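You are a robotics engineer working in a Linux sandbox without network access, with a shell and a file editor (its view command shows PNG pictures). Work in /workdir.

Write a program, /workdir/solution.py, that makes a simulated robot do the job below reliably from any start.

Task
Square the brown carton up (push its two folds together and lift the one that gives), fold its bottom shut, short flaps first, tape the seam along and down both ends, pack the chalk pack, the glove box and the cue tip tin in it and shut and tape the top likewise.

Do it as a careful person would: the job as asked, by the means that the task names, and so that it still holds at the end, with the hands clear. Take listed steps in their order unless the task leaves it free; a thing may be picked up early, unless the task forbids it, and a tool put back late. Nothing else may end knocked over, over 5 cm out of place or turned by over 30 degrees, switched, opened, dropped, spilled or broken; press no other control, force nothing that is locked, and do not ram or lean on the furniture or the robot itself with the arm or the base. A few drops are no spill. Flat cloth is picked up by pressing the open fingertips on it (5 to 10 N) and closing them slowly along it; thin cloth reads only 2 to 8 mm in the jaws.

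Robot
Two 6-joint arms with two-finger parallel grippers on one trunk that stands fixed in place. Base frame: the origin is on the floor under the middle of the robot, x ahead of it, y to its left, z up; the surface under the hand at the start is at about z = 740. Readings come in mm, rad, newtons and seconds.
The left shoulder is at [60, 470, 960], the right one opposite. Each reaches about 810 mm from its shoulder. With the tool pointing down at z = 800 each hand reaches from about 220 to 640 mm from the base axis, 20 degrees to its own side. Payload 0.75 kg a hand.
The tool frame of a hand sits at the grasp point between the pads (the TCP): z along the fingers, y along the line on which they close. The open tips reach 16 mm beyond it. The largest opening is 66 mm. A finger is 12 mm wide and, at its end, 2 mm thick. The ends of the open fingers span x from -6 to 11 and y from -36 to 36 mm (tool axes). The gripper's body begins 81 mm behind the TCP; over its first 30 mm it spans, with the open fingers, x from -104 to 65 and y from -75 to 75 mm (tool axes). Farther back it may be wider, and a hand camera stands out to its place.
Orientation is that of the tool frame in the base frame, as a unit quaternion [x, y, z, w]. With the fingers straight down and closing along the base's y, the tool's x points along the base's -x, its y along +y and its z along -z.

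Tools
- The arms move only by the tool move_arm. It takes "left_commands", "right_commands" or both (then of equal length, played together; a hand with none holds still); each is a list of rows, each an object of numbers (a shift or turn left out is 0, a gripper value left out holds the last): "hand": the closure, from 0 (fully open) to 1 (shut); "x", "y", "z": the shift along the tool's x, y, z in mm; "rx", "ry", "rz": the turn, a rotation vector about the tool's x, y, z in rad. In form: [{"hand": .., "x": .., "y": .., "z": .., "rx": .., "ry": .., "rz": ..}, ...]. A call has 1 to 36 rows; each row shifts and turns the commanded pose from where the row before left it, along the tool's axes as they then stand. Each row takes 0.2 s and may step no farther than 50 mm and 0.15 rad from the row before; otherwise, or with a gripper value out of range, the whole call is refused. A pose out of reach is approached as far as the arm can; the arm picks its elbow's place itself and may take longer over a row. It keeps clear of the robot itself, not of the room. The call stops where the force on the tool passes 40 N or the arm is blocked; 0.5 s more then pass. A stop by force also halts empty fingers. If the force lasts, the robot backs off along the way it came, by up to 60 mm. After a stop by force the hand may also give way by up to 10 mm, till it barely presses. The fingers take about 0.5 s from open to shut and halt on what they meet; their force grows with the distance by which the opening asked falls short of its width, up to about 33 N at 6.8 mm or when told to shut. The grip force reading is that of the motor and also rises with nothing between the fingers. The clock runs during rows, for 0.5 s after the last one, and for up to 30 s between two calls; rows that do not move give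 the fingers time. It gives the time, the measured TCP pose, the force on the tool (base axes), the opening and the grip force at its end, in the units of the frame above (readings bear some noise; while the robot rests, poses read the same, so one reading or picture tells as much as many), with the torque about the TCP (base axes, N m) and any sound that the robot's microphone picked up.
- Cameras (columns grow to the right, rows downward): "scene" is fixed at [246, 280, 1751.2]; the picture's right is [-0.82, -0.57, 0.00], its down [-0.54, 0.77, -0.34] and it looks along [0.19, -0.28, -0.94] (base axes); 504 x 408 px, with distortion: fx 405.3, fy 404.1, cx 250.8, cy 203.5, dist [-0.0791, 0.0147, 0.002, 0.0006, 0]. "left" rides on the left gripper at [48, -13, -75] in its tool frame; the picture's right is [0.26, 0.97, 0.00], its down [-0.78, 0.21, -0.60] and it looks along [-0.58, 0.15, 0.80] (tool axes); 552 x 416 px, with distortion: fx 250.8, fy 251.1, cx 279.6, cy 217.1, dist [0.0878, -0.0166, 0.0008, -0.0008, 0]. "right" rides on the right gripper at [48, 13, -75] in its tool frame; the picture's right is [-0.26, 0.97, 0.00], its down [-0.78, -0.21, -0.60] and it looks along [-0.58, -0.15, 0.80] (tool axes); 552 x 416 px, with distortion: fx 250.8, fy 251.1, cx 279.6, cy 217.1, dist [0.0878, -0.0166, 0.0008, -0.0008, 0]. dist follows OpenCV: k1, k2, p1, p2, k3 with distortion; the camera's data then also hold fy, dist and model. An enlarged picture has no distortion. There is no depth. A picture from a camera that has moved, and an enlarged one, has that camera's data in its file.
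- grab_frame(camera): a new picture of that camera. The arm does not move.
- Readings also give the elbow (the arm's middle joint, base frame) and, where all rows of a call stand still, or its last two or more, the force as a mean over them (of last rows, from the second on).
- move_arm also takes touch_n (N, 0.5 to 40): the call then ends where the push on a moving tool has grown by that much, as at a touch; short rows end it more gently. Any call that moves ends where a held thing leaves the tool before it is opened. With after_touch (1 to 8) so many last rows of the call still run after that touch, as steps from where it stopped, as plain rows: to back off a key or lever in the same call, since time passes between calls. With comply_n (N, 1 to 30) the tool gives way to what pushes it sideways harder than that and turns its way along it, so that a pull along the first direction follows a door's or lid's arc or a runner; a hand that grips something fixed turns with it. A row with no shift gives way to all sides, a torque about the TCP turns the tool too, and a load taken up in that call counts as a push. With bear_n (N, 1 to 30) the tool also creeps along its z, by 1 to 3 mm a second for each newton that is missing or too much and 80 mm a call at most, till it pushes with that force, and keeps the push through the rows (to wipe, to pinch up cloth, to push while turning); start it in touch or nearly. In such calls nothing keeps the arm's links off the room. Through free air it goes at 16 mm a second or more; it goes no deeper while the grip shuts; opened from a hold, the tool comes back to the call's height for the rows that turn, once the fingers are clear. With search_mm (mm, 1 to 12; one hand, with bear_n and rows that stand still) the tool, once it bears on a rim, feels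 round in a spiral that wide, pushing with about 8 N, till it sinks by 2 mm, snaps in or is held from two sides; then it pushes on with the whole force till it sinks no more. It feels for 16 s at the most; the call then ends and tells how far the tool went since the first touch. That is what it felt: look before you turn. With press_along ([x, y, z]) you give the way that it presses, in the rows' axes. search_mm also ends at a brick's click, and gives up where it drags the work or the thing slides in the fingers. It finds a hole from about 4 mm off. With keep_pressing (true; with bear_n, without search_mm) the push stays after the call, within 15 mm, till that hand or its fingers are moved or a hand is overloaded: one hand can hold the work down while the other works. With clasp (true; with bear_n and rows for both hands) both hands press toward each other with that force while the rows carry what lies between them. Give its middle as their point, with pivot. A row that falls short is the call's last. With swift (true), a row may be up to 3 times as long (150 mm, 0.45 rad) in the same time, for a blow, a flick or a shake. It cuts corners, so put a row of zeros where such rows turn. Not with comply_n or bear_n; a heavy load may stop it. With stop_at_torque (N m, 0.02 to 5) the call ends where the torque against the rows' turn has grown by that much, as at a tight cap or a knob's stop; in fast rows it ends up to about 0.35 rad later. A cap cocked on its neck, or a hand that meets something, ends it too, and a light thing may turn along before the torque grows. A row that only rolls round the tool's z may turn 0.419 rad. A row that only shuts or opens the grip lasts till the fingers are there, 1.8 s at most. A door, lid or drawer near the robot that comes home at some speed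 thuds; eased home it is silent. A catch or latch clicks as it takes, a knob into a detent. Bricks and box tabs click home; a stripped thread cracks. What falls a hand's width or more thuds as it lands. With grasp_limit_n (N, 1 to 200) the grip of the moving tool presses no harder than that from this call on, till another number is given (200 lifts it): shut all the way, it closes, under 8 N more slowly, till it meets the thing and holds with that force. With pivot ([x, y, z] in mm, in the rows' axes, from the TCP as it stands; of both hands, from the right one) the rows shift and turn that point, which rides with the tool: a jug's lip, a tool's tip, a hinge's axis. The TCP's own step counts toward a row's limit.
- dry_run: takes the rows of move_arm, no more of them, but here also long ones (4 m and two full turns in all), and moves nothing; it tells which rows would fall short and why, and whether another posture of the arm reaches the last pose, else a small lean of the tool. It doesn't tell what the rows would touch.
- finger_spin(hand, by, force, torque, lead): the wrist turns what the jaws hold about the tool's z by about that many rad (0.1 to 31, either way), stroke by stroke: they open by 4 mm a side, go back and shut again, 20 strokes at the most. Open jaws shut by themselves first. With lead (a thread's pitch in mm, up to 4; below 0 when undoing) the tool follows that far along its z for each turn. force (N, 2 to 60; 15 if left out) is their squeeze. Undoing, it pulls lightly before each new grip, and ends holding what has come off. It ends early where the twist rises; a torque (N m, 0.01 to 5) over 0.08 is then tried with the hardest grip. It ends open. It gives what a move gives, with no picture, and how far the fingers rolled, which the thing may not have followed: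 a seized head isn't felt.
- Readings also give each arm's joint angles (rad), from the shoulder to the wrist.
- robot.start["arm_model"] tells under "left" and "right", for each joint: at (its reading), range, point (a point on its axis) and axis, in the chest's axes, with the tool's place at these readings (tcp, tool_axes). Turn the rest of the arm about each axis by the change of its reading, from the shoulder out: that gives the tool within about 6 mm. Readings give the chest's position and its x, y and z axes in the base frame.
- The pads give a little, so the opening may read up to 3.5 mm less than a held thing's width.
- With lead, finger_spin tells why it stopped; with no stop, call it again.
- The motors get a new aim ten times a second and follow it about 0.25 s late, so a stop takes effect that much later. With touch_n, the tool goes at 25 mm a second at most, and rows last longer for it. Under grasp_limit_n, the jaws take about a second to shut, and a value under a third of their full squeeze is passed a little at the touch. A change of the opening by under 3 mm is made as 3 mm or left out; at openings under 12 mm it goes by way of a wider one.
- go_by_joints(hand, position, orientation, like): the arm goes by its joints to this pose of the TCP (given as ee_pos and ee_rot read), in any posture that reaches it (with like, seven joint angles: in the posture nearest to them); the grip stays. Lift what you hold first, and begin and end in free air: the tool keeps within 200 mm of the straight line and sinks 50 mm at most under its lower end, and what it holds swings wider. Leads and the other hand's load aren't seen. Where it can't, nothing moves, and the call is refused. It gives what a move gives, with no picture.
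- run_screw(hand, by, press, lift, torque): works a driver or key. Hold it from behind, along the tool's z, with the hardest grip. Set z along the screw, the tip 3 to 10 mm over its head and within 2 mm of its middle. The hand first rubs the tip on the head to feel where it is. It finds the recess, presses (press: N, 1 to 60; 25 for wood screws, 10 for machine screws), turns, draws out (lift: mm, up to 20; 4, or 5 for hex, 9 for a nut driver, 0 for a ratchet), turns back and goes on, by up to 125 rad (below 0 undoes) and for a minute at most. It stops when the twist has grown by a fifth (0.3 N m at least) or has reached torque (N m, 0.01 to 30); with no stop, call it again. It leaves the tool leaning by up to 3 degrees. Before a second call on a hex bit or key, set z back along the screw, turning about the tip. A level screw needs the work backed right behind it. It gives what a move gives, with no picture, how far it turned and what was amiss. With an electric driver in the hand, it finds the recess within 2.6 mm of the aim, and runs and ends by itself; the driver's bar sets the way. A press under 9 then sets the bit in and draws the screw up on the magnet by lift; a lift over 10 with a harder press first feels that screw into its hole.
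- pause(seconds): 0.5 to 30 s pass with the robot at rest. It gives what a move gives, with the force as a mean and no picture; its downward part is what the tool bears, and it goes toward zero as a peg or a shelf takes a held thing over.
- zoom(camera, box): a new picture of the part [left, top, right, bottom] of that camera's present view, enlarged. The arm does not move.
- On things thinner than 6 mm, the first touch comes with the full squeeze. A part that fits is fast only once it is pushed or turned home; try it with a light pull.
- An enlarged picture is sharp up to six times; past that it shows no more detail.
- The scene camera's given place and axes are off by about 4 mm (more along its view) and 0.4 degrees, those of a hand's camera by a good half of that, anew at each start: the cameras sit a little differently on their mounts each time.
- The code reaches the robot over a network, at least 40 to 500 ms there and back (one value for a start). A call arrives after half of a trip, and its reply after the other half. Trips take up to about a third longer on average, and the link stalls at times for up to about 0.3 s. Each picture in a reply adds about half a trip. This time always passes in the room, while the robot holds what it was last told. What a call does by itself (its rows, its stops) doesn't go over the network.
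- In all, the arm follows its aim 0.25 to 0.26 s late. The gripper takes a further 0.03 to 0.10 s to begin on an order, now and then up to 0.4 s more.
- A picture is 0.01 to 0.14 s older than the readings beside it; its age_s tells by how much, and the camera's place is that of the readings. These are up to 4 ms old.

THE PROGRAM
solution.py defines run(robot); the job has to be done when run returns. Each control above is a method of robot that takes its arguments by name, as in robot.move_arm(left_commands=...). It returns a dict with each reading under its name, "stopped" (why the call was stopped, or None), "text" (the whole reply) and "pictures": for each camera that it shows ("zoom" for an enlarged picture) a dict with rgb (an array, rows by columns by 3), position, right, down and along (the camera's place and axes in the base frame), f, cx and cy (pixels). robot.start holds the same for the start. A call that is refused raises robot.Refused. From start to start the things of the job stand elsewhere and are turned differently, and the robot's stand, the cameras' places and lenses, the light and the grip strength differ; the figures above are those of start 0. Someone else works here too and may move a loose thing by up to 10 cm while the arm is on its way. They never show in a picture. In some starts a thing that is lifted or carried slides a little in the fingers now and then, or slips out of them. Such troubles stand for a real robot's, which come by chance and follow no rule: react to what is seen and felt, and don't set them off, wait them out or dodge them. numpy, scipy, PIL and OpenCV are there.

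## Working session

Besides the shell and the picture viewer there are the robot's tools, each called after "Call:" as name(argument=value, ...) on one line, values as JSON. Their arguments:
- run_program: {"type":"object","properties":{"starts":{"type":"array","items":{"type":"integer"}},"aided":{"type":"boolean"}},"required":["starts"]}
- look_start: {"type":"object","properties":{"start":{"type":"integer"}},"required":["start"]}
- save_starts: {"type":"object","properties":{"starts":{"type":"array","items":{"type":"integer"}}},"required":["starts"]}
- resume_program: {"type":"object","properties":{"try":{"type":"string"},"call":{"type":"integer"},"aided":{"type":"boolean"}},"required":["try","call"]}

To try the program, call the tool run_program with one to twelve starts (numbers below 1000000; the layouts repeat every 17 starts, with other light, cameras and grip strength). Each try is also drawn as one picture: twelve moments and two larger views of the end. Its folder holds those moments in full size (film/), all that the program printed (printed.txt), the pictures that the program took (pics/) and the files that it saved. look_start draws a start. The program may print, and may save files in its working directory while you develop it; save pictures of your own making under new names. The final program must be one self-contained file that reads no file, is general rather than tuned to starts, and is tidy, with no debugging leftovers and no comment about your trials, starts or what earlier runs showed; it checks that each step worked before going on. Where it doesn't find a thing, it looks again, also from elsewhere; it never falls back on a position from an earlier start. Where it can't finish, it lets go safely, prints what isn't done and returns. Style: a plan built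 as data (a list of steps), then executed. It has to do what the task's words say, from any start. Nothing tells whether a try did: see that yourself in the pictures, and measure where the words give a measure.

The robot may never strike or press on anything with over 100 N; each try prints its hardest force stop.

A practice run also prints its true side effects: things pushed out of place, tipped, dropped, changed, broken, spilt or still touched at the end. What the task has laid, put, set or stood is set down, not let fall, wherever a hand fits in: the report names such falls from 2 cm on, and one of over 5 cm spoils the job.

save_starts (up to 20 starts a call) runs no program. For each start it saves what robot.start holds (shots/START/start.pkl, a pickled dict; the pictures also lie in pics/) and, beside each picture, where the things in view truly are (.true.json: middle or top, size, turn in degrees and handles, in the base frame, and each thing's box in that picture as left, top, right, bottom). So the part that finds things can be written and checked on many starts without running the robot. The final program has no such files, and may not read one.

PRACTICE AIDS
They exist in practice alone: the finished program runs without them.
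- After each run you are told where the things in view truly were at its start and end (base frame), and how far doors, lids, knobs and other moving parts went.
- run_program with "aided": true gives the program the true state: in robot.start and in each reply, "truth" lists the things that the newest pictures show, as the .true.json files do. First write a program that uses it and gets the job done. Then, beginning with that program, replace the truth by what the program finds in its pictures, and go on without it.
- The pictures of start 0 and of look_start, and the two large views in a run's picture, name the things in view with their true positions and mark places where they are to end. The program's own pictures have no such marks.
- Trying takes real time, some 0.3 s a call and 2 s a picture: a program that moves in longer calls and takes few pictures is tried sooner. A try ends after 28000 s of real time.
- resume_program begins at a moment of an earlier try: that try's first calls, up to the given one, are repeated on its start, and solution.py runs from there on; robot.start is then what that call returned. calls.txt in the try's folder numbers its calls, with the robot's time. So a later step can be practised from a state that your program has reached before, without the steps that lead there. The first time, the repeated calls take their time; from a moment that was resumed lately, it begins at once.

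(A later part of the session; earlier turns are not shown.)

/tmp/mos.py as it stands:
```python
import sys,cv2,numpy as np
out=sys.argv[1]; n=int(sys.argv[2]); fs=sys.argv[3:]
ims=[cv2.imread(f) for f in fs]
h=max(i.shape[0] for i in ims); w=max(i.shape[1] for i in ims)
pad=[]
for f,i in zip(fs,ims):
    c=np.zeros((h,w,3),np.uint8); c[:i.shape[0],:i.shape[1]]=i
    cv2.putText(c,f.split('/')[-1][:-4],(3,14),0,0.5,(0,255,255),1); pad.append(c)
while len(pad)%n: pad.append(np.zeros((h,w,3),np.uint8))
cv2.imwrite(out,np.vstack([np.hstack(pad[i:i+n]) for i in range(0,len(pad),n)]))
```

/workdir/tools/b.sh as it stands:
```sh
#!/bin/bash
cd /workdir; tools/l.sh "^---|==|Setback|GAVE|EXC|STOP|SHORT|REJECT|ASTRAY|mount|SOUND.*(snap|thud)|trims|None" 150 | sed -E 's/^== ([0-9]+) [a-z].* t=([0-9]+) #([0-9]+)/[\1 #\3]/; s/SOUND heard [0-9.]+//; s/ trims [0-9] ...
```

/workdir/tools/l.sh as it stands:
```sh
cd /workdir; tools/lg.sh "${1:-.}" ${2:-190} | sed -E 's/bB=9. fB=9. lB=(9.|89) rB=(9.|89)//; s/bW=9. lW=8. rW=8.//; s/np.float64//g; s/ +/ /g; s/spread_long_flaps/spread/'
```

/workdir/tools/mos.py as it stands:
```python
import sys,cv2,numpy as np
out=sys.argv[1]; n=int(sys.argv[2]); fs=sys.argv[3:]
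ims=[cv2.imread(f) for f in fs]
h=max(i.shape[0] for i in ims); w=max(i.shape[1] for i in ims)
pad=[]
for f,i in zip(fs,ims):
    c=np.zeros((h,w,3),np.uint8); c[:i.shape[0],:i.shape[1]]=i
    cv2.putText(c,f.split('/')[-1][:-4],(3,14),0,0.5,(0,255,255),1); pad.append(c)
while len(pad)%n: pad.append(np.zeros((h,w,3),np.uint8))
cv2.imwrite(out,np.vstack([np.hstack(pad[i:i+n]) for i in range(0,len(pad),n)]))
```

View /tmp/m.png

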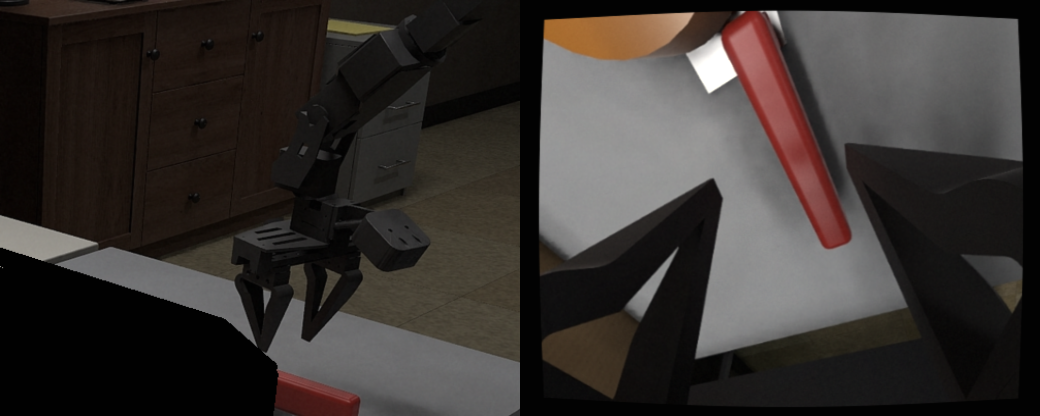

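Call:
run_program(starts=[55,57,68,69,70,71,72,73], aided=true)

```text
start 55: the program ran to its end; ended at 1166 s after 681 calls; force stops 0; side effects: none; picture: runs/095_start55/film.png
truly, at the start (base frame, mm): brown carton middle [424.0, -56.0, 742.0], turned -114.0 degrees; chalk pack middle [512.0, 155.0, 753.0], turned -159.0 degrees; brown carton inside top [383.0, -38.0, 818.0], turned -114.0 degrees; glove box middle [352.0, 291.0, 756.0], turned -149.0 degrees; cue tip tin middle [283.0, 110.0, 752.0], turned -2.0 degrees; brown carton back bottom flap middle [283.0, -158.0, 751.0], turned to 0.0 degrees (shut 90.0, open 0.0); brown carton back wall middle [364.0, -193.0, 751.0], turned to 178.0 degrees (shut 90.0, open 0.0); brown carton right bottom flap middle [273.0, -192.0, 744.0], turned to -0.0 degrees (shut 90.0, open 0.0); brown carton front bottom flap middle [343.0, -20.0, 742.0], turned to 0.0 degrees (shut 90.0, open 0.0); brown carton left bottom flap middle [361.0, 10.0, 748.0], turned to 0.0 degrees (shut 90.0, open 0.0); brown carton left wall middle [438.0, -24.0, 748.0], turned to 2.0 degrees (shut 90.0, open 0.0); brown carton back top flap middle [446.0, -229.0, 751.0], turned to 0.0 degrees (shut 90.0, open 0.0); brown carton front top flap middle [506.0, -91.0, 742.0], turned to 0.0 degrees (shut 90.0, open 0.0); brown carton left top flap middle [516.0, -58.0, 748.0], turned to 0.0 degrees (shut 90.0, open 0.0); leaflet middle [731.0, -142.0, 873.0], turned -88.0 degrees; red tape gun middle [483.0, -450.0, 769.0], turned 1.0 degrees
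truly, at the end (base frame, mm): brown carton middle [368.0, -41.0, 792.0], turned 7.0 degrees; chalk pack middle [459.0, -97.0, 760.0], turned 93.0 degrees; brown carton right top flap middle [454.0, -109.0, 839.0], turned to 90.2 degrees (shut 90.0, open 0.0); brown carton right wall middle [492.0, -103.0, 792.0], turned to 87.6 degrees (shut 90.0, open 0.0); leaflet middle [731.0, -142.0, 873.0], turned -88.0 degrees; brown carton back top flap middle [389.0, -155.0, 843.0], turned to 90.2 degrees (shut 90.0, open 0.0); brown carton back wall middle [394.0, -193.0, 792.0], turned to 92.4 degrees (shut 90.0, open 0.0); brown carton front top flap middle [373.0, -79.0, 843.0], turned to 90.3 degrees (shut 90.0, open 0.0); brown carton left top flap middle [308.0, -125.0, 839.0], turned to 90.1 degrees (shut 90.0, open 0.0); brown carton front bottom flap middle [373.0, -79.0, 742.0], turned to 90.0 degrees (shut 90.0, open 0.0); brown carton left wall middle [270.0, -131.0, 792.0], turned to 87.6 degrees (shut 90.0, open 0.0); red tape gun middle [496.0, -464.0, 769.0], turned -10.0 degrees
truly, parts that move: brown carton back bottom flap turns from 90 (shut) to 0 (open) degrees: 0 at the start, 0 to 90.3 on the way, 90 at the end; brown carton back wall turns from 90 (shut) to 0 (open) degrees: 178 at the start, 45.2 to 178 on the way, 92.4 at the end; brown carton right bottom flap turns from 90 (shut) to 0 (open) degrees: -0 at the start, -0 to 150.6 on the way, 89.7 at the end; brown carton front bottom flap turns from 90 (shut) to 0 (open) degrees: 0 at the start, -1.7 to 90.3 on the way, 90 at the end; brown carton left bottom flap turns from 90 (shut) to 0 (open) degrees: 0 at the start, 0 to 150.1 on the way, 89.7 at the end; brown carton left wall turns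 from 90 (shut) to 0 (open) degrees: 2 at the start, 2 to 134.8 on the way, 87.6 at the end; brown carton back top flap turns from 90 (shut) to 0 (open) degrees: 0 at the start, -46.8 to 90.3 on the way, 90.2 at the end; brown carton front top flap turns from 90 (shut) to 0 (open) degrees: 0 at the start, -50.3 to 90.3 on the way, 90.3 at the end

start 57: the program ran to its end; ended at 842 s after 484 calls; force stops 0; side effects: none; picture: runs/095_start57/film.png
truly, at the start (base frame, mm): brown carton middle [455.0, -55.0, 742.0], turned -90.0 degrees; chalk pack middle [668.0, 146.0, 753.0], turned 9.0 degrees; brown carton inside top [410.0, -55.0, 818.0], turned -90.0 degrees; glove box middle [440.0, 253.0, 756.0], turned 138.0 degrees; cue tip tin middle [547.0, 111.0, 752.0], turned -84.0 degrees; brown carton left bottom flap middle [370.0, -20.0, 748.0], turned to 0.0 degrees (shut 90.0, open 0.0); brown carton front bottom flap middle [366.0, -55.0, 742.0], turned to 0.0 degrees (shut 90.0, open 0.0); brown carton back bottom flap middle [366.0, -205.0, 751.0], turned to 0.0 degrees (shut 90.0, open 0.0); brown carton left wall middle [455.0, -20.0, 748.0], turned to 2.0 degrees (shut 90.0, open 0.0); brown carton right bottom flap middle [370.0, -240.0, 744.0], turned to -0.0 degrees (shut 90.0, open 0.0); brown carton back wall middle [455.0, -205.0, 751.0], turned to 178.0 degrees (shut 90.0, open 0.0); brown carton left top flap middle [540.0, -20.0, 748.0], turned to 0.0 degrees (shut 90.0, open 0.0); brown carton right wall middle [455.0, -240.0, 744.0], turned to 2.0 degrees (shut 90.0, open 0.0); brown carton front top flap middle [544.0, -55.0, 742.0], turned to 0.0 degrees (shut 90.0, open 0.0); brown carton back top flap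 middle [544.0, -205.0, 751.0], turned to 0.0 degrees (shut 90.0, open 0.0); brown carton right top flap middle [540.0, -240.0, 744.0], turned to -0.0 degrees (shut 90.0, open 0.0)
truly, at the end (base frame, mm): brown carton middle [368.0, -40.0, 792.0], turned 6.0 degrees; brown carton back top flap middle [384.0, -154.0, 843.0], turned to 90.2 degrees (shut 90.0, open 0.0); brown carton left top flap middle [305.0, -122.0, 839.0], turned to 90.0 degrees (shut 90.0, open 0.0); brown carton front top flap middle [372.0, -78.0, 843.0], turned to 90.3 degrees (shut 90.0, open 0.0); brown carton back wall middle [388.0, -192.0, 792.0], turned to 92.0 degrees (shut 90.0, open 0.0); brown carton right top flap middle [452.0, -110.0, 839.0], turned to 90.1 degrees (shut 90.0, open 0.0); brown carton left wall middle [267.0, -127.0, 792.0], turned to 88.0 degrees (shut 90.0, open 0.0); brown carton back bottom flap middle [384.0, -154.0, 742.0], turned to 90.0 degrees (shut 90.0, open 0.0); brown carton right wall middle [489.0, -105.0, 792.0], turned to 88.0 degrees (shut 90.0, open 0.0)
truly, parts that move: brown carton left bottom flap turns from 90 (shut) to 0 (open) degrees: 0 at the start, 0 to 149.7 on the way, 89.7 at the end; brown carton front bottom flap turns from 90 (shut) to 0 (open) degrees: 0 at the start, -1.8 to 90.3 on the way, 90 at the end; brown carton back bottom flap turns from 90 (shut) to 0 (open) degrees: 0 at the start, 0 to 90.3 on the way, 90 at the end; brown carton left wall turns from 90 (shut) to 0 (open) degrees: 2 at the start, 2 to 135 on the way, 88 at the end; brown carton right bottom flap turns from 90 (shut) to 0 (open) degrees: -0 at the start, -0 to 149.9 on the way, 89.7 at the end; brown carton back wall turns from 90 (shut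) to 0 (open) degrees: 178 at the start, 45 to 178 on the way, 92 at the end; brown carton left top flap turns from 90 (shut) to 0 (open) degrees: 0 at the start, 0 to 150.9 on the way, 90 at the end; brown carton right wall turns from 90 (shut) to 0 (open) degrees: 2 at the start, 2 to 135 on the way, 88 at the end

start 68: the program ran to its end; ended at 824 s after 475 calls; force stops 0; side effects: none; picture: runs/095_start68/film.png
truly, at the start (base frame, mm): brown carton middle [453.0, -30.0, 742.0], turned -91.0 degrees; chalk pack middle [568.0, 331.0, 753.0], turned 122.0 degrees; brown carton inside top [408.0, -29.0, 818.0], turned -91.0 degrees; glove box middle [475.0, 191.0, 756.0], turned 31.0 degrees; cue tip tin middle [331.0, 147.0, 752.0], turned -173.0 degrees; brown carton front bottom flap middle [364.0, -28.0, 742.0], turned to 0.0 degrees (shut 90.0, open 0.0); brown carton left bottom flap middle [369.0, 7.0, 748.0], turned to 0.0 degrees (shut 90.0, open 0.0); brown carton back bottom flap middle [361.0, -178.0, 751.0], turned to 0.0 degrees (shut 90.0, open 0.0); brown carton left wall middle [454.0, 5.0, 748.0], turned to 2.0 degrees (shut 90.0, open 0.0); brown carton back wall middle [450.0, -180.0, 751.0], turned to 178.0 degrees (shut 90.0, open 0.0); brown carton left top flap middle [539.0, 3.0, 748.0], turned to 0.0 degrees (shut 90.0, open 0.0); brown carton front top flap middle [542.0, -32.0, 742.0], turned to 0.0 degrees (shut 90.0, open 0.0); brown carton back top flap middle [539.0, -182.0, 751.0], turned to 0.0 degrees (shut 90.0, open 0.0); leaflet middle [754.0, -110.0, 873.0], turned -95.0 degrees
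truly, at the end (base frame, mm): brown carton middle [364.0, -40.0, 792.0], turned 5.0 degrees; brown carton back top flap middle [380.0, -154.0, 843.0], turned to 90.2 degrees (shut 90.0, open 0.0); brown carton left top flap middle [300.0, -120.0, 839.0], turned to 90.0 degrees (shut 90.0, open 0.0); brown carton front top flap middle [367.0, -78.0, 843.0], turned to 90.3 degrees (shut 90.0, open 0.0); brown carton back wall middle [383.0, -192.0, 792.0], turned to 92.6 degrees (shut 90.0, open 0.0); brown carton right top flap middle [447.0, -111.0, 839.0], turned to 90.1 degrees (shut 90.0, open 0.0); brown carton left wall middle [262.0, -125.0, 792.0], turned to 87.4 degrees (shut 90.0, open 0.0); brown carton right wall middle [485.0, -107.0, 792.0], turned to 87.4 degrees (shut 90.0, open 0.0)
truly, parts that move: brown carton front bottom flap turns from 90 (shut) to 0 (open) degrees: 0 at the start, -1.8 to 90.3 on the way, 90 at the end; brown carton left bottom flap turns from 90 (shut) to 0 (open) degrees: 0 at the start, 0 to 149.8 on the way, 89.7 at the end; brown carton back bottom flap turns from 90 (shut) to 0 (open) degrees: 0 at the start, 0 to 90.3 on the way, 90 at the end; brown carton left wall turns from 90 (shut) to 0 (open) degrees: 2 at the start, 2 to 135 on the way, 87.4 at the end; brown carton back wall turns from 90 (shut) to 0 (open) degrees: 178 at the start, 45 to 178 on the way, 92.6 at the end; brown carton left top flap turns from 90 (shut) to 0 (open) degrees: 0 at the start, 0 to 150.4 on the way, 90 at the end; brown carton front top flap turns from 90 (shut) to 0 (open) degrees: 0 at the start, -53.9 to 90.3 on the way, 90.3 at the end; brown carton back top flap turns from 90 (shut) to 0 (open) degrees: 0 at the start, -52.9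 to 90.3 on the way, 90.2 at the end

start 69: the program ran to its end; ended at 455 s after 255 calls; force stops 0; side effects: none; picture: runs/095_start69/film.png
truly, at the start (base frame, mm): brown carton middle [384.0, -36.0, 742.0], turned -93.0 degrees; chalk pack middle [556.0, 271.0, 753.0], turned -160.0 degrees; brown carton inside top [340.0, -34.0, 818.0], turned -93.0 degrees; glove box middle [427.0, 231.0, 756.0], turned -108.0 degrees; cue tip tin middle [411.0, 334.0, 752.0], turned -95.0 degrees; brown carton left wall middle [386.0, -1.0, 748.0], turned to 2.0 degrees (shut 90.0, open 0.0); brown carton front bottom flap middle [296.0, -32.0, 742.0], turned to 0.0 degrees (shut 90.0, open 0.0); brown carton left bottom flap middle [301.0, 3.0, 748.0], turned to 0.0 degrees (shut 90.0, open 0.0); brown carton back wall middle [378.0, -186.0, 751.0], turned to 178.0 degrees (shut 90.0, open 0.0); brown carton back bottom flap middle [289.0, -182.0, 751.0], turned to 0.0 degrees (shut 90.0, open 0.0); brown carton front top flap middle [473.0, -40.0, 742.0], turned to 0.0 degrees (shut 90.0, open 0.0); brown carton left top flap middle [471.0, -5.0, 748.0], turned to 0.0 degrees (shut 90.0, open 0.0); brown carton back top flap middle [467.0, -190.0, 751.0], turned to 0.0 degrees (shut 90.0, open 0.0); red tape gun middle [423.0, -438.0, 769.0], turned -12.0 degrees
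truly, at the end (base frame, mm): brown carton middle [357.0, -204.0, 866.0], turned -2.0 degrees; chalk pack middle [556.0, 271.0, 753.0], turned -160.0 degrees; brown carton inside top [359.0, -127.0, 911.0], turned -2.0 degrees; glove box middle [426.0, 239.0, 756.0], turned -109.0 degrees; cue tip tin middle [411.0, 334.0, 752.0], turned -95.0 degrees; brown carton back bottom flap middle [368.0, -81.0, 940.0], turned to 52.8 degrees (shut 90.0, open 0.0); brown carton front bottom flap middle [358.0, -174.0, 940.0], turned to 52.7 degrees (shut 90.0, open 0.0); brown carton left bottom flap middle [289.0, -127.0, 914.0], turned to 89.3 degrees (shut 90.0, open 0.0); brown carton right bottom flap middle [436.0, -129.0, 913.0], turned to 89.6 degrees (shut 90.0, open 0.0); brown carton left wall middle [251.0, -123.0, 866.0], turned to 87.4 degrees (shut 90.0, open 0.0); brown carton back wall middle [369.0, -51.0, 866.0], turned to 92.6 degrees (shut 90.0, open 0.0); red tape gun middle [427.0, -441.0, 769.0], turned -11.0 degrees; brown carton left top flap middle [251.0, -123.0, 782.0], turned to -0.0 degrees (shut 90.0, open 0.0); brown carton back top flap middle [369.0, -52.0, 778.0], turned to 1.6 degrees (shut 90.0, open 0.0); brown carton front top flap middle [357.0, -204.0, 778.0], turned to -0.1 degrees (shut 90.0, open 0.0); brown carton right top flap middle [474.0, -132.0, 782.0], turned to -0.0 degrees (shut 90.0, open 0.0)
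truly, parts that move: brown carton left wall turns from 90 (shut) to 0 (open) degrees: 2 at the start, 2 to 135 on the way, 87.4 at the end; brown carton front bottom flap turns from 90 (shut) to 0 (open) degrees: 0 at the start, -1.8 to 90.3 on the way, 52.7 at the end; brown carton left bottom flap turns from 90 (shut) to 0 (open) degrees: 0 at the start, 0 to 150.2 on the way, 89.3 at the end; brown carton back wall turns from 90 (shut) to 0 (open) degrees: 178 at the start, 45 to 178 on the way, 92.6 at the end; brown carton back bottom flap turns from 90 (shut) to 0 (open) degrees: 0 at the start, 0 to 90.3 on the way, 52.8 at the end; brown carton front top flap turns from 90 (shut) to 0 (open) degrees: 0 at the start, -0.5 to 4.8 on the way, -0.1 at the end; brown carton left top flap turns from 90 (shut) to 0 (open) degrees: 0 at the start, 0 to 0 on the way, -0 at the end; brown carton back top flap turns from 90 (shut) to 0 (open) degrees: 0 at the start, -1.5 to 2 on the way, 1.6 at the end

start 70: the program ran to its end; ended at 1518 s after 681 calls; force stops 0; side effects: none; picture: runs/095_start70/film.png
truly, at the start (base frame, mm): brown carton middle [438.0, -87.0, 742.0], turned -85.0 degrees; chalk pack middle [570.0, 246.0, 753.0], turned 94.0 degrees; brown carton inside top [394.0, -91.0, 818.0], turned -85.0 degrees; glove box middle [458.0, 222.0, 756.0], turned 12.0 degrees; cue tip tin middle [424.0, 88.0, 752.0], turned 31.0 degrees; brown carton left bottom flap middle [351.0, -60.0, 748.0], turned to 0.0 degrees (shut 90.0, open 0.0); brown carton front bottom flap middle [350.0, -95.0, 742.0], turned to 0.0 degrees (shut 90.0, open 0.0); brown carton back bottom flap middle [363.0, -245.0, 751.0], turned to 0.0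 degrees (shut 90.0, open 0.0); brown carton left wall middle [435.0, -52.0, 748.0], turned to 2.0 degrees (shut 90.0, open 0.0); brown carton back wall middle [452.0, -237.0, 751.0], turned to 178.0 degrees (shut 90.0, open 0.0); brown carton right bottom flap middle [370.0, -279.0, 744.0], turned to -0.0 degrees (shut 90.0, open 0.0); brown carton right wall middle [455.0, -272.0, 744.0], turned to 2.0 degrees (shut 90.0, open 0.0); brown carton left top flap middle [520.0, -45.0, 748.0], turned to 0.0 degrees (shut 90.0, open 0.0); brown carton front top flap middle [527.0, -79.0, 742.0], turned to 0.0 degrees (shut 90.0, open 0.0); brown carton back top flap middle [540.0, -229.0, 751.0], turned to 0.0 degrees (shut 90.0, open 0.0); brown carton right top flap middle [539.0, -264.0, 744.0], turned to -0.0 degrees (shut 90.0, open 0.0)
truly, at the end (base frame, mm): brown carton middle [367.0, -28.0, 792.0], turned 8.0 degrees; brown carton right top flap middle [453.0, -95.0, 839.0], turned to 90.2 degrees (shut 90.0, open 0.0); brown carton back top flap middle [389.0, -142.0, 843.0], turned to 90.3 degrees (shut 90.0, open 0.0); brown carton left top flap middle [307.0, -113.0, 839.0], turned to 90.1 degrees (shut 90.0, open 0.0); brown carton right wall middle [491.0, -89.0, 792.0], turned to 87.5 degrees (shut 90.0, open 0.0); brown carton front top flap middle [372.0, -66.0, 843.0], turned to 90.3 degrees (shut 90.0, open 0.0); brown carton left wall middle [270.0, -120.0, 792.0], turned to 87.5 degrees (shut 90.0, open 0.0); brown carton back wall middle [394.0, -180.0, 792.0], turned to 92.5 degrees (shut 90.0, open 0.0); leaflet middle [772.0, -27.0, 873.0], turned -94.0 degrees; brown carton back bottom flap middle [389.0, -142.0, 742.0], turned to 90.0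 degrees (shut 90.0, open 0.0); brown carton front bottom flap middle [372.0, -66.0, 742.0], turned to 90.0 degrees (shut 90.0, open 0.0); red tape gun middle [588.0, -483.0, 769.0], turned 26.0 degrees
truly, parts that move: brown carton left bottom flap turns from 90 (shut) to 0 (open) degrees: 0 at the start, 0 to 150.7 on the way, 89.7 at the end; brown carton front bottom flap turns from 90 (shut) to 0 (open) degrees: 0 at the start, -1.8 to 90.3 on the way, 90 at the end; brown carton back bottom flap turns from 90 (shut) to 0 (open) degrees: 0 at the start, 0 to 90.3 on the way, 90 at the end; brown carton left wall turns from 90 (shut) to 0 (open) degrees: 2 at the start, 2 to 135 on the way, 87.5 at the end; brown carton back wall turns from 90 (shut) to 0 (open) degrees: 178 at the start, 45 to 178 on the way, 92.5 at the end; brown carton right bottom flap turns from 90 (shut) to 0 (open) degrees: -0 at the start, -0 to 150.5 on the way, 89.7 at the end; brown carton right wall turns from 90 (shut) to 0 (open) degrees: 2 at the start, 2 to 135 on the way, 87.5 at the end; brown carton left top flap turns from 90 (shut) to 0 (open) degrees: 0 at the start, 0 to 150.8 on the way, 90.1 at the end

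start 71: the program ran to its end; ended at 896 s after 464 calls; force stops 0; side effects: none; picture: runs/095_start71/film.png
truly, at the start (base frame, mm): brown carton middle [405.0, -55.0, 742.0], turned -90.0 degrees; chalk pack middle [589.0, 180.0, 753.0], turned 60.0 degrees; brown carton inside top [360.0, -55.0, 818.0], turned -90.0 degrees; glove box middle [482.0, 286.0, 756.0], turned -53.0 degrees; cue tip tin middle [297.0, 103.0, 752.0], turned 47.0 degrees; brown carton front bottom flap middle [316.0, -55.0, 742.0], turned to 0.0 degrees (shut 90.0, open 0.0); brown carton left bottom flap middle [320.0, -20.0, 748.0], turned to 0.0 degrees (shut 90.0, open 0.0); brown carton back bottom flap middle [316.0, -205.0, 751.0], turned to 0.0 degrees (shut 90.0, open 0.0); brown carton left wall middle [405.0, -20.0, 748.0], turned to 2.0 degrees (shut 90.0, open 0.0); brown carton back wall middle [405.0, -205.0, 751.0], turned to 178.0 degrees (shut 90.0, open 0.0); brown carton left top flap middle [490.0, -20.0, 748.0], turned to 0.0 degrees (shut 90.0, open 0.0); brown carton front top flap middle [494.0, -55.0, 742.0], turned to 0.0 degrees (shut 90.0, open 0.0); brown carton back top flap middle [494.0, -205.0, 751.0], turned to 0.0 degrees (shut 90.0, open 0.0)
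truly, at the end (base frame, mm): brown carton middle [361.0, -47.0, 792.0], turned 5.0 degrees; brown carton back top flap middle [378.0, -161.0, 843.0], turned to 90.2 degrees (shut 90.0, open 0.0); brown carton left top flap middle [298.0, -128.0, 839.0], turned to 90.0 degrees (shut 90.0, open 0.0); brown carton front top flap middle [364.0, -85.0, 843.0], turned to 90.3 degrees (shut 90.0, open 0.0); brown carton back wall middle [382.0, -199.0, 792.0], turned to 92.6 degrees (shut 90.0, open 0.0); brown carton right top flap middle [445.0, -117.0, 839.0], turned to 90.1 degrees (shut 90.0, open 0.0); brown carton left wall middle [260.0, -134.0, 792.0], turned to 87.4 degrees (shut 90.0, open 0.0); brown carton right wall middle [483.0, -112.0, 792.0], turned to 87.4 degrees (shut 90.0, open 0.0)
truly, parts that move: brown carton front bottom flap turns from 90 (shut) to 0 (open) degrees: 0 at the start, -2.3 to 90.3 on the way, 90 at the end; brown carton left bottom flap turns from 90 (shut) to 0 (open) degrees: 0 at the start, 0 to 150.3 on the way, 89.7 at the end; brown carton back bottom flap turns from 90 (shut) to 0 (open) degrees: 0 at the start, -1.5 to 90.3 on the way, 90 at the end; brown carton left wall turns from 90 (shut) to 0 (open) degrees: 2 at the start, 2 to 135 on the way, 87.4 at the end; brown carton back wall turns from 90 (shut) to 0 (open) degrees: 178 at the start, 45 to 178 on the way, 92.6 at the end; brown carton left top flap turns from 90 (shut) to 0 (open) degrees: 0 at the start, 0 to 150.8 on the way, 90 at the end; brown carton front top flap turns from 90 (shut) to 0 (open) degrees: 0 at the start, -48.9 to 90.3 on the way, 90.3 at the end; brown carton back top flap turns from 90 (shut) to 0 (open) degrees: 0 at the start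, -44.8 to 90.3 on the way, 90.2 at the end

start 72: the program ran to its end; ended at 1284 s after 674 calls; force stops 0; side effects: none; picture: runs/095_start72/film.png
truly, at the start (base frame, mm): brown carton middle [424.0, -56.0, 742.0], turned -114.0 degrees; chalk pack middle [512.0, 155.0, 753.0], turned -159.0 degrees; brown carton inside top [383.0, -38.0, 818.0], turned -114.0 degrees; glove box middle [352.0, 291.0, 756.0], turned -149.0 degrees; cue tip tin middle [283.0, 110.0, 752.0], turned -2.0 degrees; brown carton back bottom flap middle [283.0, -158.0, 751.0], turned to 0.0 degrees (shut 90.0, open 0.0); brown carton front bottom flap middle [343.0, -20.0, 742.0], turned to 0.0 degrees (shut 90.0, open 0.0); brown carton left bottom flap middle [361.0, 10.0, 748.0], turned to 0.0 degrees (shut 90.0, open 0.0); brown carton right bottom flap middle [273.0, -192.0, 744.0], turned to -0.0 degrees (shut 90.0, open 0.0); brown carton back wall middle [364.0, -193.0, 751.0], turned to 178.0 degrees (shut 90.0, open 0.0); brown carton left wall middle [438.0, -24.0, 748.0], turned to 2.0 degrees (shut 90.0, open 0.0); brown carton right wall middle [350.0, -226.0, 744.0], turned to 2.0 degrees (shut 90.0, open 0.0); brown carton back top flap middle [446.0, -229.0, 751.0], turned to 0.0 degrees (shut 90.0, open 0.0); brown carton front top flap middle [506.0, -91.0, 742.0], turned to 0.0 degrees (shut 90.0, open 0.0); brown carton left top flap middle [516.0, -58.0, 748.0], turned to 0.0 degrees (shut 90.0, open 0.0); brown carton right top flap middle [428.0, -259.0, 744.0], turned to -0.0 degrees (shut 90.0, open 0.0)
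truly, at the end (base frame, mm): brown carton middle [364.0, -37.0, 792.0], turned 7.0 degrees; brown carton right top flap middle [450.0, -106.0, 839.0], turned to 90.2 degrees (shut 90.0, open 0.0); brown carton right wall middle [487.0, -100.0, 792.0], turned to 87.5 degrees (shut 90.0, open 0.0); leaflet middle [731.0, -142.0, 873.0], turned -88.0 degrees; brown carton back top flap middle [384.0, -151.0, 843.0], turned to 90.2 degrees (shut 90.0, open 0.0); brown carton back wall middle [388.0, -189.0, 792.0], turned to 92.5 degrees (shut 90.0, open 0.0); brown carton front top flap middle [369.0, -75.0, 843.0], turned to 90.3 degrees (shut 90.0, open 0.0); brown carton back bottom flap middle [384.0, -151.0, 742.0], turned to 90.0 degrees (shut 90.0, open 0.0); brown carton left top flap middle [303.0, -120.0, 839.0], turned to 90.1 degrees (shut 90.0, open 0.0); brown carton left wall middle [265.0, -126.0, 792.0], turned to 87.5 degrees (shut 90.0, open 0.0); red tape gun middle [494.0, -466.0, 769.0], turned -10.0 degrees
truly, parts that move: brown carton back bottom flap turns from 90 (shut) to 0 (open) degrees: 0 at the start, 0 to 90.3 on the way, 90 at the end; brown carton front bottom flap turns from 90 (shut) to 0 (open) degrees: 0 at the start, -1.8 to 90.3 on the way, 90 at the end; brown carton left bottom flap turns from 90 (shut) to 0 (open) degrees: 0 at the start, 0 to 150 on the way, 89.7 at the end; brown carton right bottom flap turns from 90 (shut) to 0 (open) degrees: -0 at the start, -0 to 150.3 on the way, 89.7 at the end; brown carton back wall turns from 90 (shut) to 0 (open) degrees: 178 at the start, 45.7 to 178 on the way, 92.5 at the end; brown carton left wall turns from 90 (shut) to 0 (open) degrees: 2 at the start, 2 to 134.3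 on the way, 87.5 at the end; brown carton right wall turns from 90 (shut) to 0 (open) degrees: 2 at the start, 2 to 134.3 on the way, 87.5 at the end; brown carton back top flap turns from 90 (shut) to 0 (open) degrees: 0 at the start, -53 to 90.3 on the way, 90.2 at the end

start 73: the program ran to its end; ended at 1529 s after 778 calls; force stops 0; side effects: none; picture: runs/095_start73/film.png
truly, at the start (base frame, mm): chalk pack middle [672.0, 221.0, 753.0], turned -28.0 degrees; brown carton inside top [380.0, -88.0, 818.0], turned -88.0 degrees; glove box middle [469.0, 90.0, 756.0], turned 34.0 degrees; cue tip tin middle [347.0, 236.0, 752.0], turned -24.0 degrees; brown carton front bottom flap middle [335.0, -90.0, 742.0], turned to 0.0 degrees (shut 90.0, open 0.0); brown carton left bottom flap middle [338.0, -55.0, 748.0], turned to 0.0 degrees (shut 90.0, open 0.0); brown carton back bottom flap middle [342.0, -240.0, 751.0], turned to 0.0 degrees (shut 90.0, open 0.0); brown carton left wall middle [423.0, -51.0, 748.0], turned to 2.0 degrees (shut 90.0, open 0.0); brown carton back wall middle [431.0, -236.0, 751.0], turned to 178.0 degrees (shut 90.0, open 0.0); brown carton right bottom flap middle [347.0, -275.0, 744.0], turned to -0.0 degrees (shut 90.0, open 0.0); brown carton right wall middle [432.0, -271.0, 744.0], turned to 2.0 degrees (shut 90.0, open 0.0); brown carton left top flap middle [508.0, -48.0, 748.0], turned to 0.0 degrees (shut 90.0, open 0.0); brown carton front top flap middle [513.0, -83.0, 742.0], turned to 0.0 degrees (shut 90.0, open 0.0); brown carton back top flap middle [519.0, -232.0, 751.0], turned to 0.0 degrees (shut 90.0, open 0.0); brown carton right top flap middle [517.0, -268.0, 744.0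], turned to -0.0 degrees (shut 90.0, open 0.0); leaflet middle [726.0, -97.0, 873.0], turned -93.0 degrees
truly, at the end (base frame, mm): brown carton middle [371.0, -41.0, 792.0], turned 4.0 degrees; brown carton back top flap middle [386.0, -155.0, 843.0], turned to 90.2 degrees (shut 90.0, open 0.0); brown carton left top flap middle [307.0, -121.0, 839.0], turned to 90.1 degrees (shut 90.0, open 0.0); brown carton front top flap middle [374.0, -79.0, 843.0], turned to 90.3 degrees (shut 90.0, open 0.0); brown carton back wall middle [389.0, -194.0, 792.0], turned to 92.5 degrees (shut 90.0, open 0.0); brown carton right top flap middle [454.0, -113.0, 839.0], turned to 90.3 degrees (shut 90.0, open 0.0); brown carton left wall middle [269.0, -126.0, 792.0], turned to 87.5 degrees (shut 90.0, open 0.0); brown carton back bottom flap middle [386.0, -155.0, 742.0], turned to 90.0 degrees (shut 90.0, open 0.0); brown carton right wall middle [492.0, -109.0, 792.0], turned to 87.5 degrees (shut 90.0, open 0.0)
truly, parts that move: brown carton front bottom flap turns from 90 (shut) to 0 (open) degrees: 0 at the start, -1.8 to 90.3 on the way, 90 at the end; brown carton left bottom flap turns from 90 (shut) to 0 (open) degrees: 0 at the start, 0 to 149.5 on the way, 89.7 at the end; brown carton back bottom flap turns from 90 (shut) to 0 (open) degrees: 0 at the start, -0.3 to 90.3 on the way, 90 at the end; brown carton left wall turns from 90 (shut) to 0 (open) degrees: 2 at the start, 2 to 135 on the way, 87.5 at the end; brown carton back wall turns from 90 (shut) to 0 (open) degrees: 178 at the start, 45 to 178 on the way, 92.5 at the end; brown carton right bottom flap turns from 90 (shut) to 0 (open) degrees: -0 at the start, -0 to 150 on the way, 89.7 at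 the end; brown carton right wall turns from 90 (shut) to 0 (open) degrees: 2 at the start, 2 to 135 on the way, 87.5 at the end; brown carton left top flap turns from 90 (shut) to 0 (open) degrees: 0 at the start, 0 to 150.2 on the way, 90.1 at the end
```

```bash
cd /workdir; tools/b.sh
```

```text
23:56:50 
--- runs/095_start55 [0 #0] res 0.20 [1 #85] [2 #123] [3 #145] [4 #159] [5 #173] [6 #200] mount droop 78 n51 s0.86 d0.6 op 21.8 snap [7 #232] [8 #240] [9 #248] [10 #266] [11 #285] [12 #310] [13 #339] [14 #364] [15 #392] [16 #419] mount droop 77 n60 s0.92 d0.6 op 21.8 rip, snap [17 #451] [18 #459] mount droop 76 n40 s0.89 d1.9 op 21.8 rip, snap 
Setback while trying to check the top's tape: no tape on the near end and the far end mount droop 77 n37 s0.93 d1.4 op 21.8 rip, snap 
Setback while trying to check the top's tape: no tape on the near end and the far end mount droop 75 n31 s0.82 d1.6 op 21.8 rip, snap 
Setback while trying to check the top's tape: no tape on the near end and the far end GAVE UP 
--- runs/095_start57 [0 #0] res 0.52 [1 #83] [2 #121] 
carton #129 [517.2 -53.1 -1.1 2 0 0 0 0 ] n31 s0.70 d10.0 REJECT err [62.2 1.9 -1.1] bW=178 lW=2 rW=2 [3 #148] [4 #162] [5 #176] [6 #203] mount droop 80 n53 s0.91 d0.7 op 21.7 snap [7 #237] [8 #247] [9 #259] [10 #277] [11 #291] [12 #316] [13 #346] [14 #371] [15 #399] [16 #426] mount droop 82 n73 s0.92 d0.6 op 21.7 snap [17 #461] [18 #472] [19 #480] [20 #483] == end t=842 #484 
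--- runs/095_start68 [0 #0] res 0.22 [1 #83] [2 #121] [3 #143] [4 #157] [5 #171] [6 #198] mount droop 78 n31 s0.78 d1.2 op 21.8 snap [7 #232] [8 #242] [9 #254] [10 #272] [11 #286] [12 #310] [13 #339] [14 #364] [15 #392] [16 #419] mount droop 79 n19 s0.56 d1.6 op 21.8 snap [17 #453] [18 #463] [19 #471] [20 #474] == end t=824 #475 
--- runs/095_start69 [0 #0] res 0.20 [1 #83] [2 #89] [3 #111] [4 #125] [5 #139] [6 #166] mount droop 75 n16 s0.64 d1.1 op 21.6 
Setback while trying to tape the bottom: the tape gun is not to be seen in the hand mount droop 75 n18 s0.72 d0.9 op 21.6 
Setback while trying to tape the bottom: the tape gun is not to be seen in the hand mount droop 75 n19 s0.76 d1.0 op 21.6 
Setback while trying to tape the bottom: the tape gun is not to be seen in the hand GAVE UP 
--- runs/095_start70 [0 #0] res 0.20 [1 #82] [2 #104] [3 #126] [4 #140] [5 #154] [6 #181] mount droop 72 n31 s0.82 d1.5 op 21.8 snap [7 #215] [8 #225] [9 #237] [10 #255] [11 #269] [12 #293] [13 #322] [14 #347] [15 #375] [16 #402] mount droop 67 n10 s0.71 d1.3 op 21.8 snap [17 #436] [18 #446] mount droop 66 n19 s0.86 d1.5 op 21.8 rip, snap 
Setback while trying to check the top's tape: no tape on the far end mount droop 70 n17 s0.81 d1.5 op 21.8 rip, snap 
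Setback while trying to check the top's tape: no tape on the far end mount droop 70 n20 s0.83 d1.4 op 21.8 snap, rip snap 
Setback while trying to check the top's tape: no tape on the far end GAVE UP 
--- runs/095_start71 [0 #0] res 0.20 [1 #82] [2 #112] [3 #134] [4 #148] [5 #162] [6 #189] mount droop 79 n11 s0.61 d1.5 op 21.7 snap [7 #223] [8 #233] [9 #241] [10 #259] [11 #273] [12 #297] [13 #326] [14 #351] [15 #379] [16 #406] mount droop 80 n16 s0.80 d6.6 op 21.7 snap [17 #441] [18 #452] [19 #460] [20 #463] == end t=896 #464 
--- runs/095_start72 [0 #0] 
carton #83 [423 -63.9 -23.7 2 0 0 0 0 ] n209 s1.00 d2.5 err None bW=178 lW=2 rW=2 res 0.19 [1 #83] [2 #121] [3 #143] [4 #157] [5 #171] [6 #198] mount droop 84 n52 s0.91 d1.0 op 21.7 snap [7 #230] [8 #238] [9 #246] [10 #264] [11 #278] [12 #303] [13 #332] [14 #357] [15 #385] [16 #412] mount droop 84 n56 s0.90 d0.6 op 21.7 snap [17 #444] [18 #452] mount droop 82 n56 s1.00 d0.6 op 21.7 snap 
Setback while trying to check the top's tape: no tape on the near end mount droop 81 n57 s0.95 d0.6 op 21.7 snap 
Setback while trying to check the top's tape: no tape on the near end mount droop 84 n56 s0.90 d0.6 op 21.7 snap 
ASTRAY right #666 [-1.1 -2 -14.4] 2.0 [11 58 47 54 97 -130] 
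Setback while trying to check the top's tape: no tape on the near end GAVE UP 
--- runs/095_start73 [0 #0] 
carton #6 [430.7 -81.8 2.4 2 0 0 0 0 ] n240 s0.99 d2.7 err None bW=178 rW=2 res 0.23 [1 #82] 
STOP 177.3 stopped in row 6 (left hand): the held thing left the tool; the commanded pose is now the measured one 
Setback while trying to clear the work area: a move was stopped: stopped in row 6 (left hand): the held thing left the tool; the commanded pose is now [2 #119] [3 #141] [4 #155] [5 #169] [6 #196] mount droop 79 n34 s0.79 d0.9 op 21.8 snap [7 #230] [8 #240] [9 #252] 
carton #260 [353.5 -127.2 -0.3 92 90 90 90 90 ] n38 s0.86 d2.0 REJECT err [2.5 1 -0.3] bt=2 [10 #275] [11 #289] 
carton #307 [283.3 -62.9 -0.3 88.9 93 9.9 93 -27 ] n15 s0.47 d5.5 REJECT err [-19.4 6.4 1.7] bt=-26 ft=-30 lt=8 bW=93 lW=87 r 
carton #309 [283.4 -62 -0.1 89.1 90 9.8 90 -24 ] n19 s0.59 d5.6 REJECT err [-19.3 7.3 1.9] bt=-26 ft=-30 lt=8 bW=93 lW=87 rW= 
carton #312 [280.9 -57.8 36.8 88.4 54 114 69 75 ] n6 s0.40 d7.1 REJECT err [-21.8 11.5 38.8] bt=-26 ft=-30 lt=8 bW=93 lW=87 r 
carton #315 [302 -53.4 27.2 86.9 84 -60 72 9 ] n5 s0.42 d6.6 REJECT err [-0.7 15.9 29.2] bt=-26 ft=-30 lt=8 
Setback while trying to pack the chalk pack: the carton is not to be seen as it should be [12 #364] [13 #393] [14 #418] [15 #446] [16 #473] mount droop 82 n38 s0.84 d0.8 op 21.8 snap snap [17 #507] [18 #517] 
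carton #541 [381.1 -92.6 9 87.6 90 90 90 90 ] n42 s0.91 d1.3 REJECT err [2.1 0.2 -0 ] bt=47 ft=52 lt=89 rt=89 bW=93 lW=87 rW= mount droop 64 n20 s0.67 d1.4 op 21.8 snap 
Setback while trying to check the top's tape: no tape on the seam and the near end mount droop 62 n7 s0.29 d1.6 op 21.8 snap 
Setback while trying to check the top's tape: no tape on the far end 
ASTRAY right #737 [1.4 8.5 -12.2] 0.7 [12 6 85 13 78 -86] mount droop 59 n11 s0.52 d2.8 op 21.8 snap [19 #774] [20 #777] == end t=1528 #778 
```

```bash
cd /workdir; cat tools/pic.py; sed -n '/== 18/,/mount/p' runs/095_start55/log.txt | cut -c1-170; sed -n 455,480p runs/095_start55/calls.txt | cut -c1-120
```

```text
import sys,glob,json,subprocess
# pic.py RUN/START cols call...   -> /tmp/m.png with the pictures of these calls
def pics(run):
    d='/workdir/runs/'+run.replace('/','_start')
    V=[json.loads(l) for l in open(d+'/views.txt')]
    num=lambda f:int(f.split('/')[-1].split('_')[0])
    P=[p for p in sorted(glob.glob(d+'/pics/*.png'),key=num) if num(p)][-len(V):]
    return {v[0]:(p,v) for v,p in zip(V,P)}
if __name__=='__main__':
    L=[]; D=pics(sys.argv[1])
    for a in sys.argv[3:]:
        if ':' in a: D=pics(a.split(':')[0]); a=a.split(':')[1]
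        L.append(D[int(a)][0])
    subprocess.run(['python3','/workdir/tools/mos.py','/tmp/m.png',sys.argv[2]]+L)
== 18 check the top's tape t=797 #459
  carton #463 [ 379.  -114.7    5.9   88.    90.    90.    90.    90. ] n254 s0.89 d1.3  err [ 1.   1.7 -0.1]  bB=90 fB=90 lB=90 rB=90 bt=90 ft=90 lt=90 rt=90 bW=92 lW=88
  carton #479 [ 379.1 -115.7    5.9   88.    90.    90.    90.    90. ] n273 s0.91 d1.2  err [ 1.   0.7 -0.1]  bB=90 fB=90 lB=90 rB=90 bt=90 ft=90 lt=90 rt=90 bW=92 lW=88
  tape gun #482 [ 491.  -465.3  -10. ] m1826 err [-3.  -1.3 -0. ] 
  tape gun #485 [ 489.8 -465.5   -9.8] m1530 err [-4.2 -1.5  0.2] 
  carton #495 [ 377.6 -115.9    6.    87.8   90.    90.    90.    90. ] n126 s0.90 d0.8  err [-0.4  0.4  0. ]  bB=90 fB=90 lB=90 bt=90 ft=90 lt=90 rt=90 bW=92 lW=88 rW=88
  mount droop 76 n40 s0.89 d1.9 op 21.8
455 790.0 s move_arm
456 792.4 s move_arm
457 797.4 s move_arm
458 797.4 s zoom
459 797.5 s grab_frame
460 800.8 s move_arm
461 800.8 s zoom
462 800.9 s grab_frame
463 801.0 s grab_frame
464 804.0 s move_arm
465 804.0 s zoom
466 804.1 s grab_frame
467 804.2 s grab_frame
468 805.6 s move_arm
469 805.6 s zoom
470 805.7 s grab_frame
471 805.8 s grab_frame
472 807.4 s move_arm
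473 807.5 s zoom
474 807.6 s grab_frame
475 807.7 s grab_frame
476 810.5 s move_arm
477 810.5 s zoom
478 810.6 s grab_frame
479 810.7 s grab_frame
480 813.0 s move_arm
```

```bash
cd /workdir; python3 tools/pic.py 095/55 3 465 466 467 469 470 471 473 474 475
```

```text
(no output)
```

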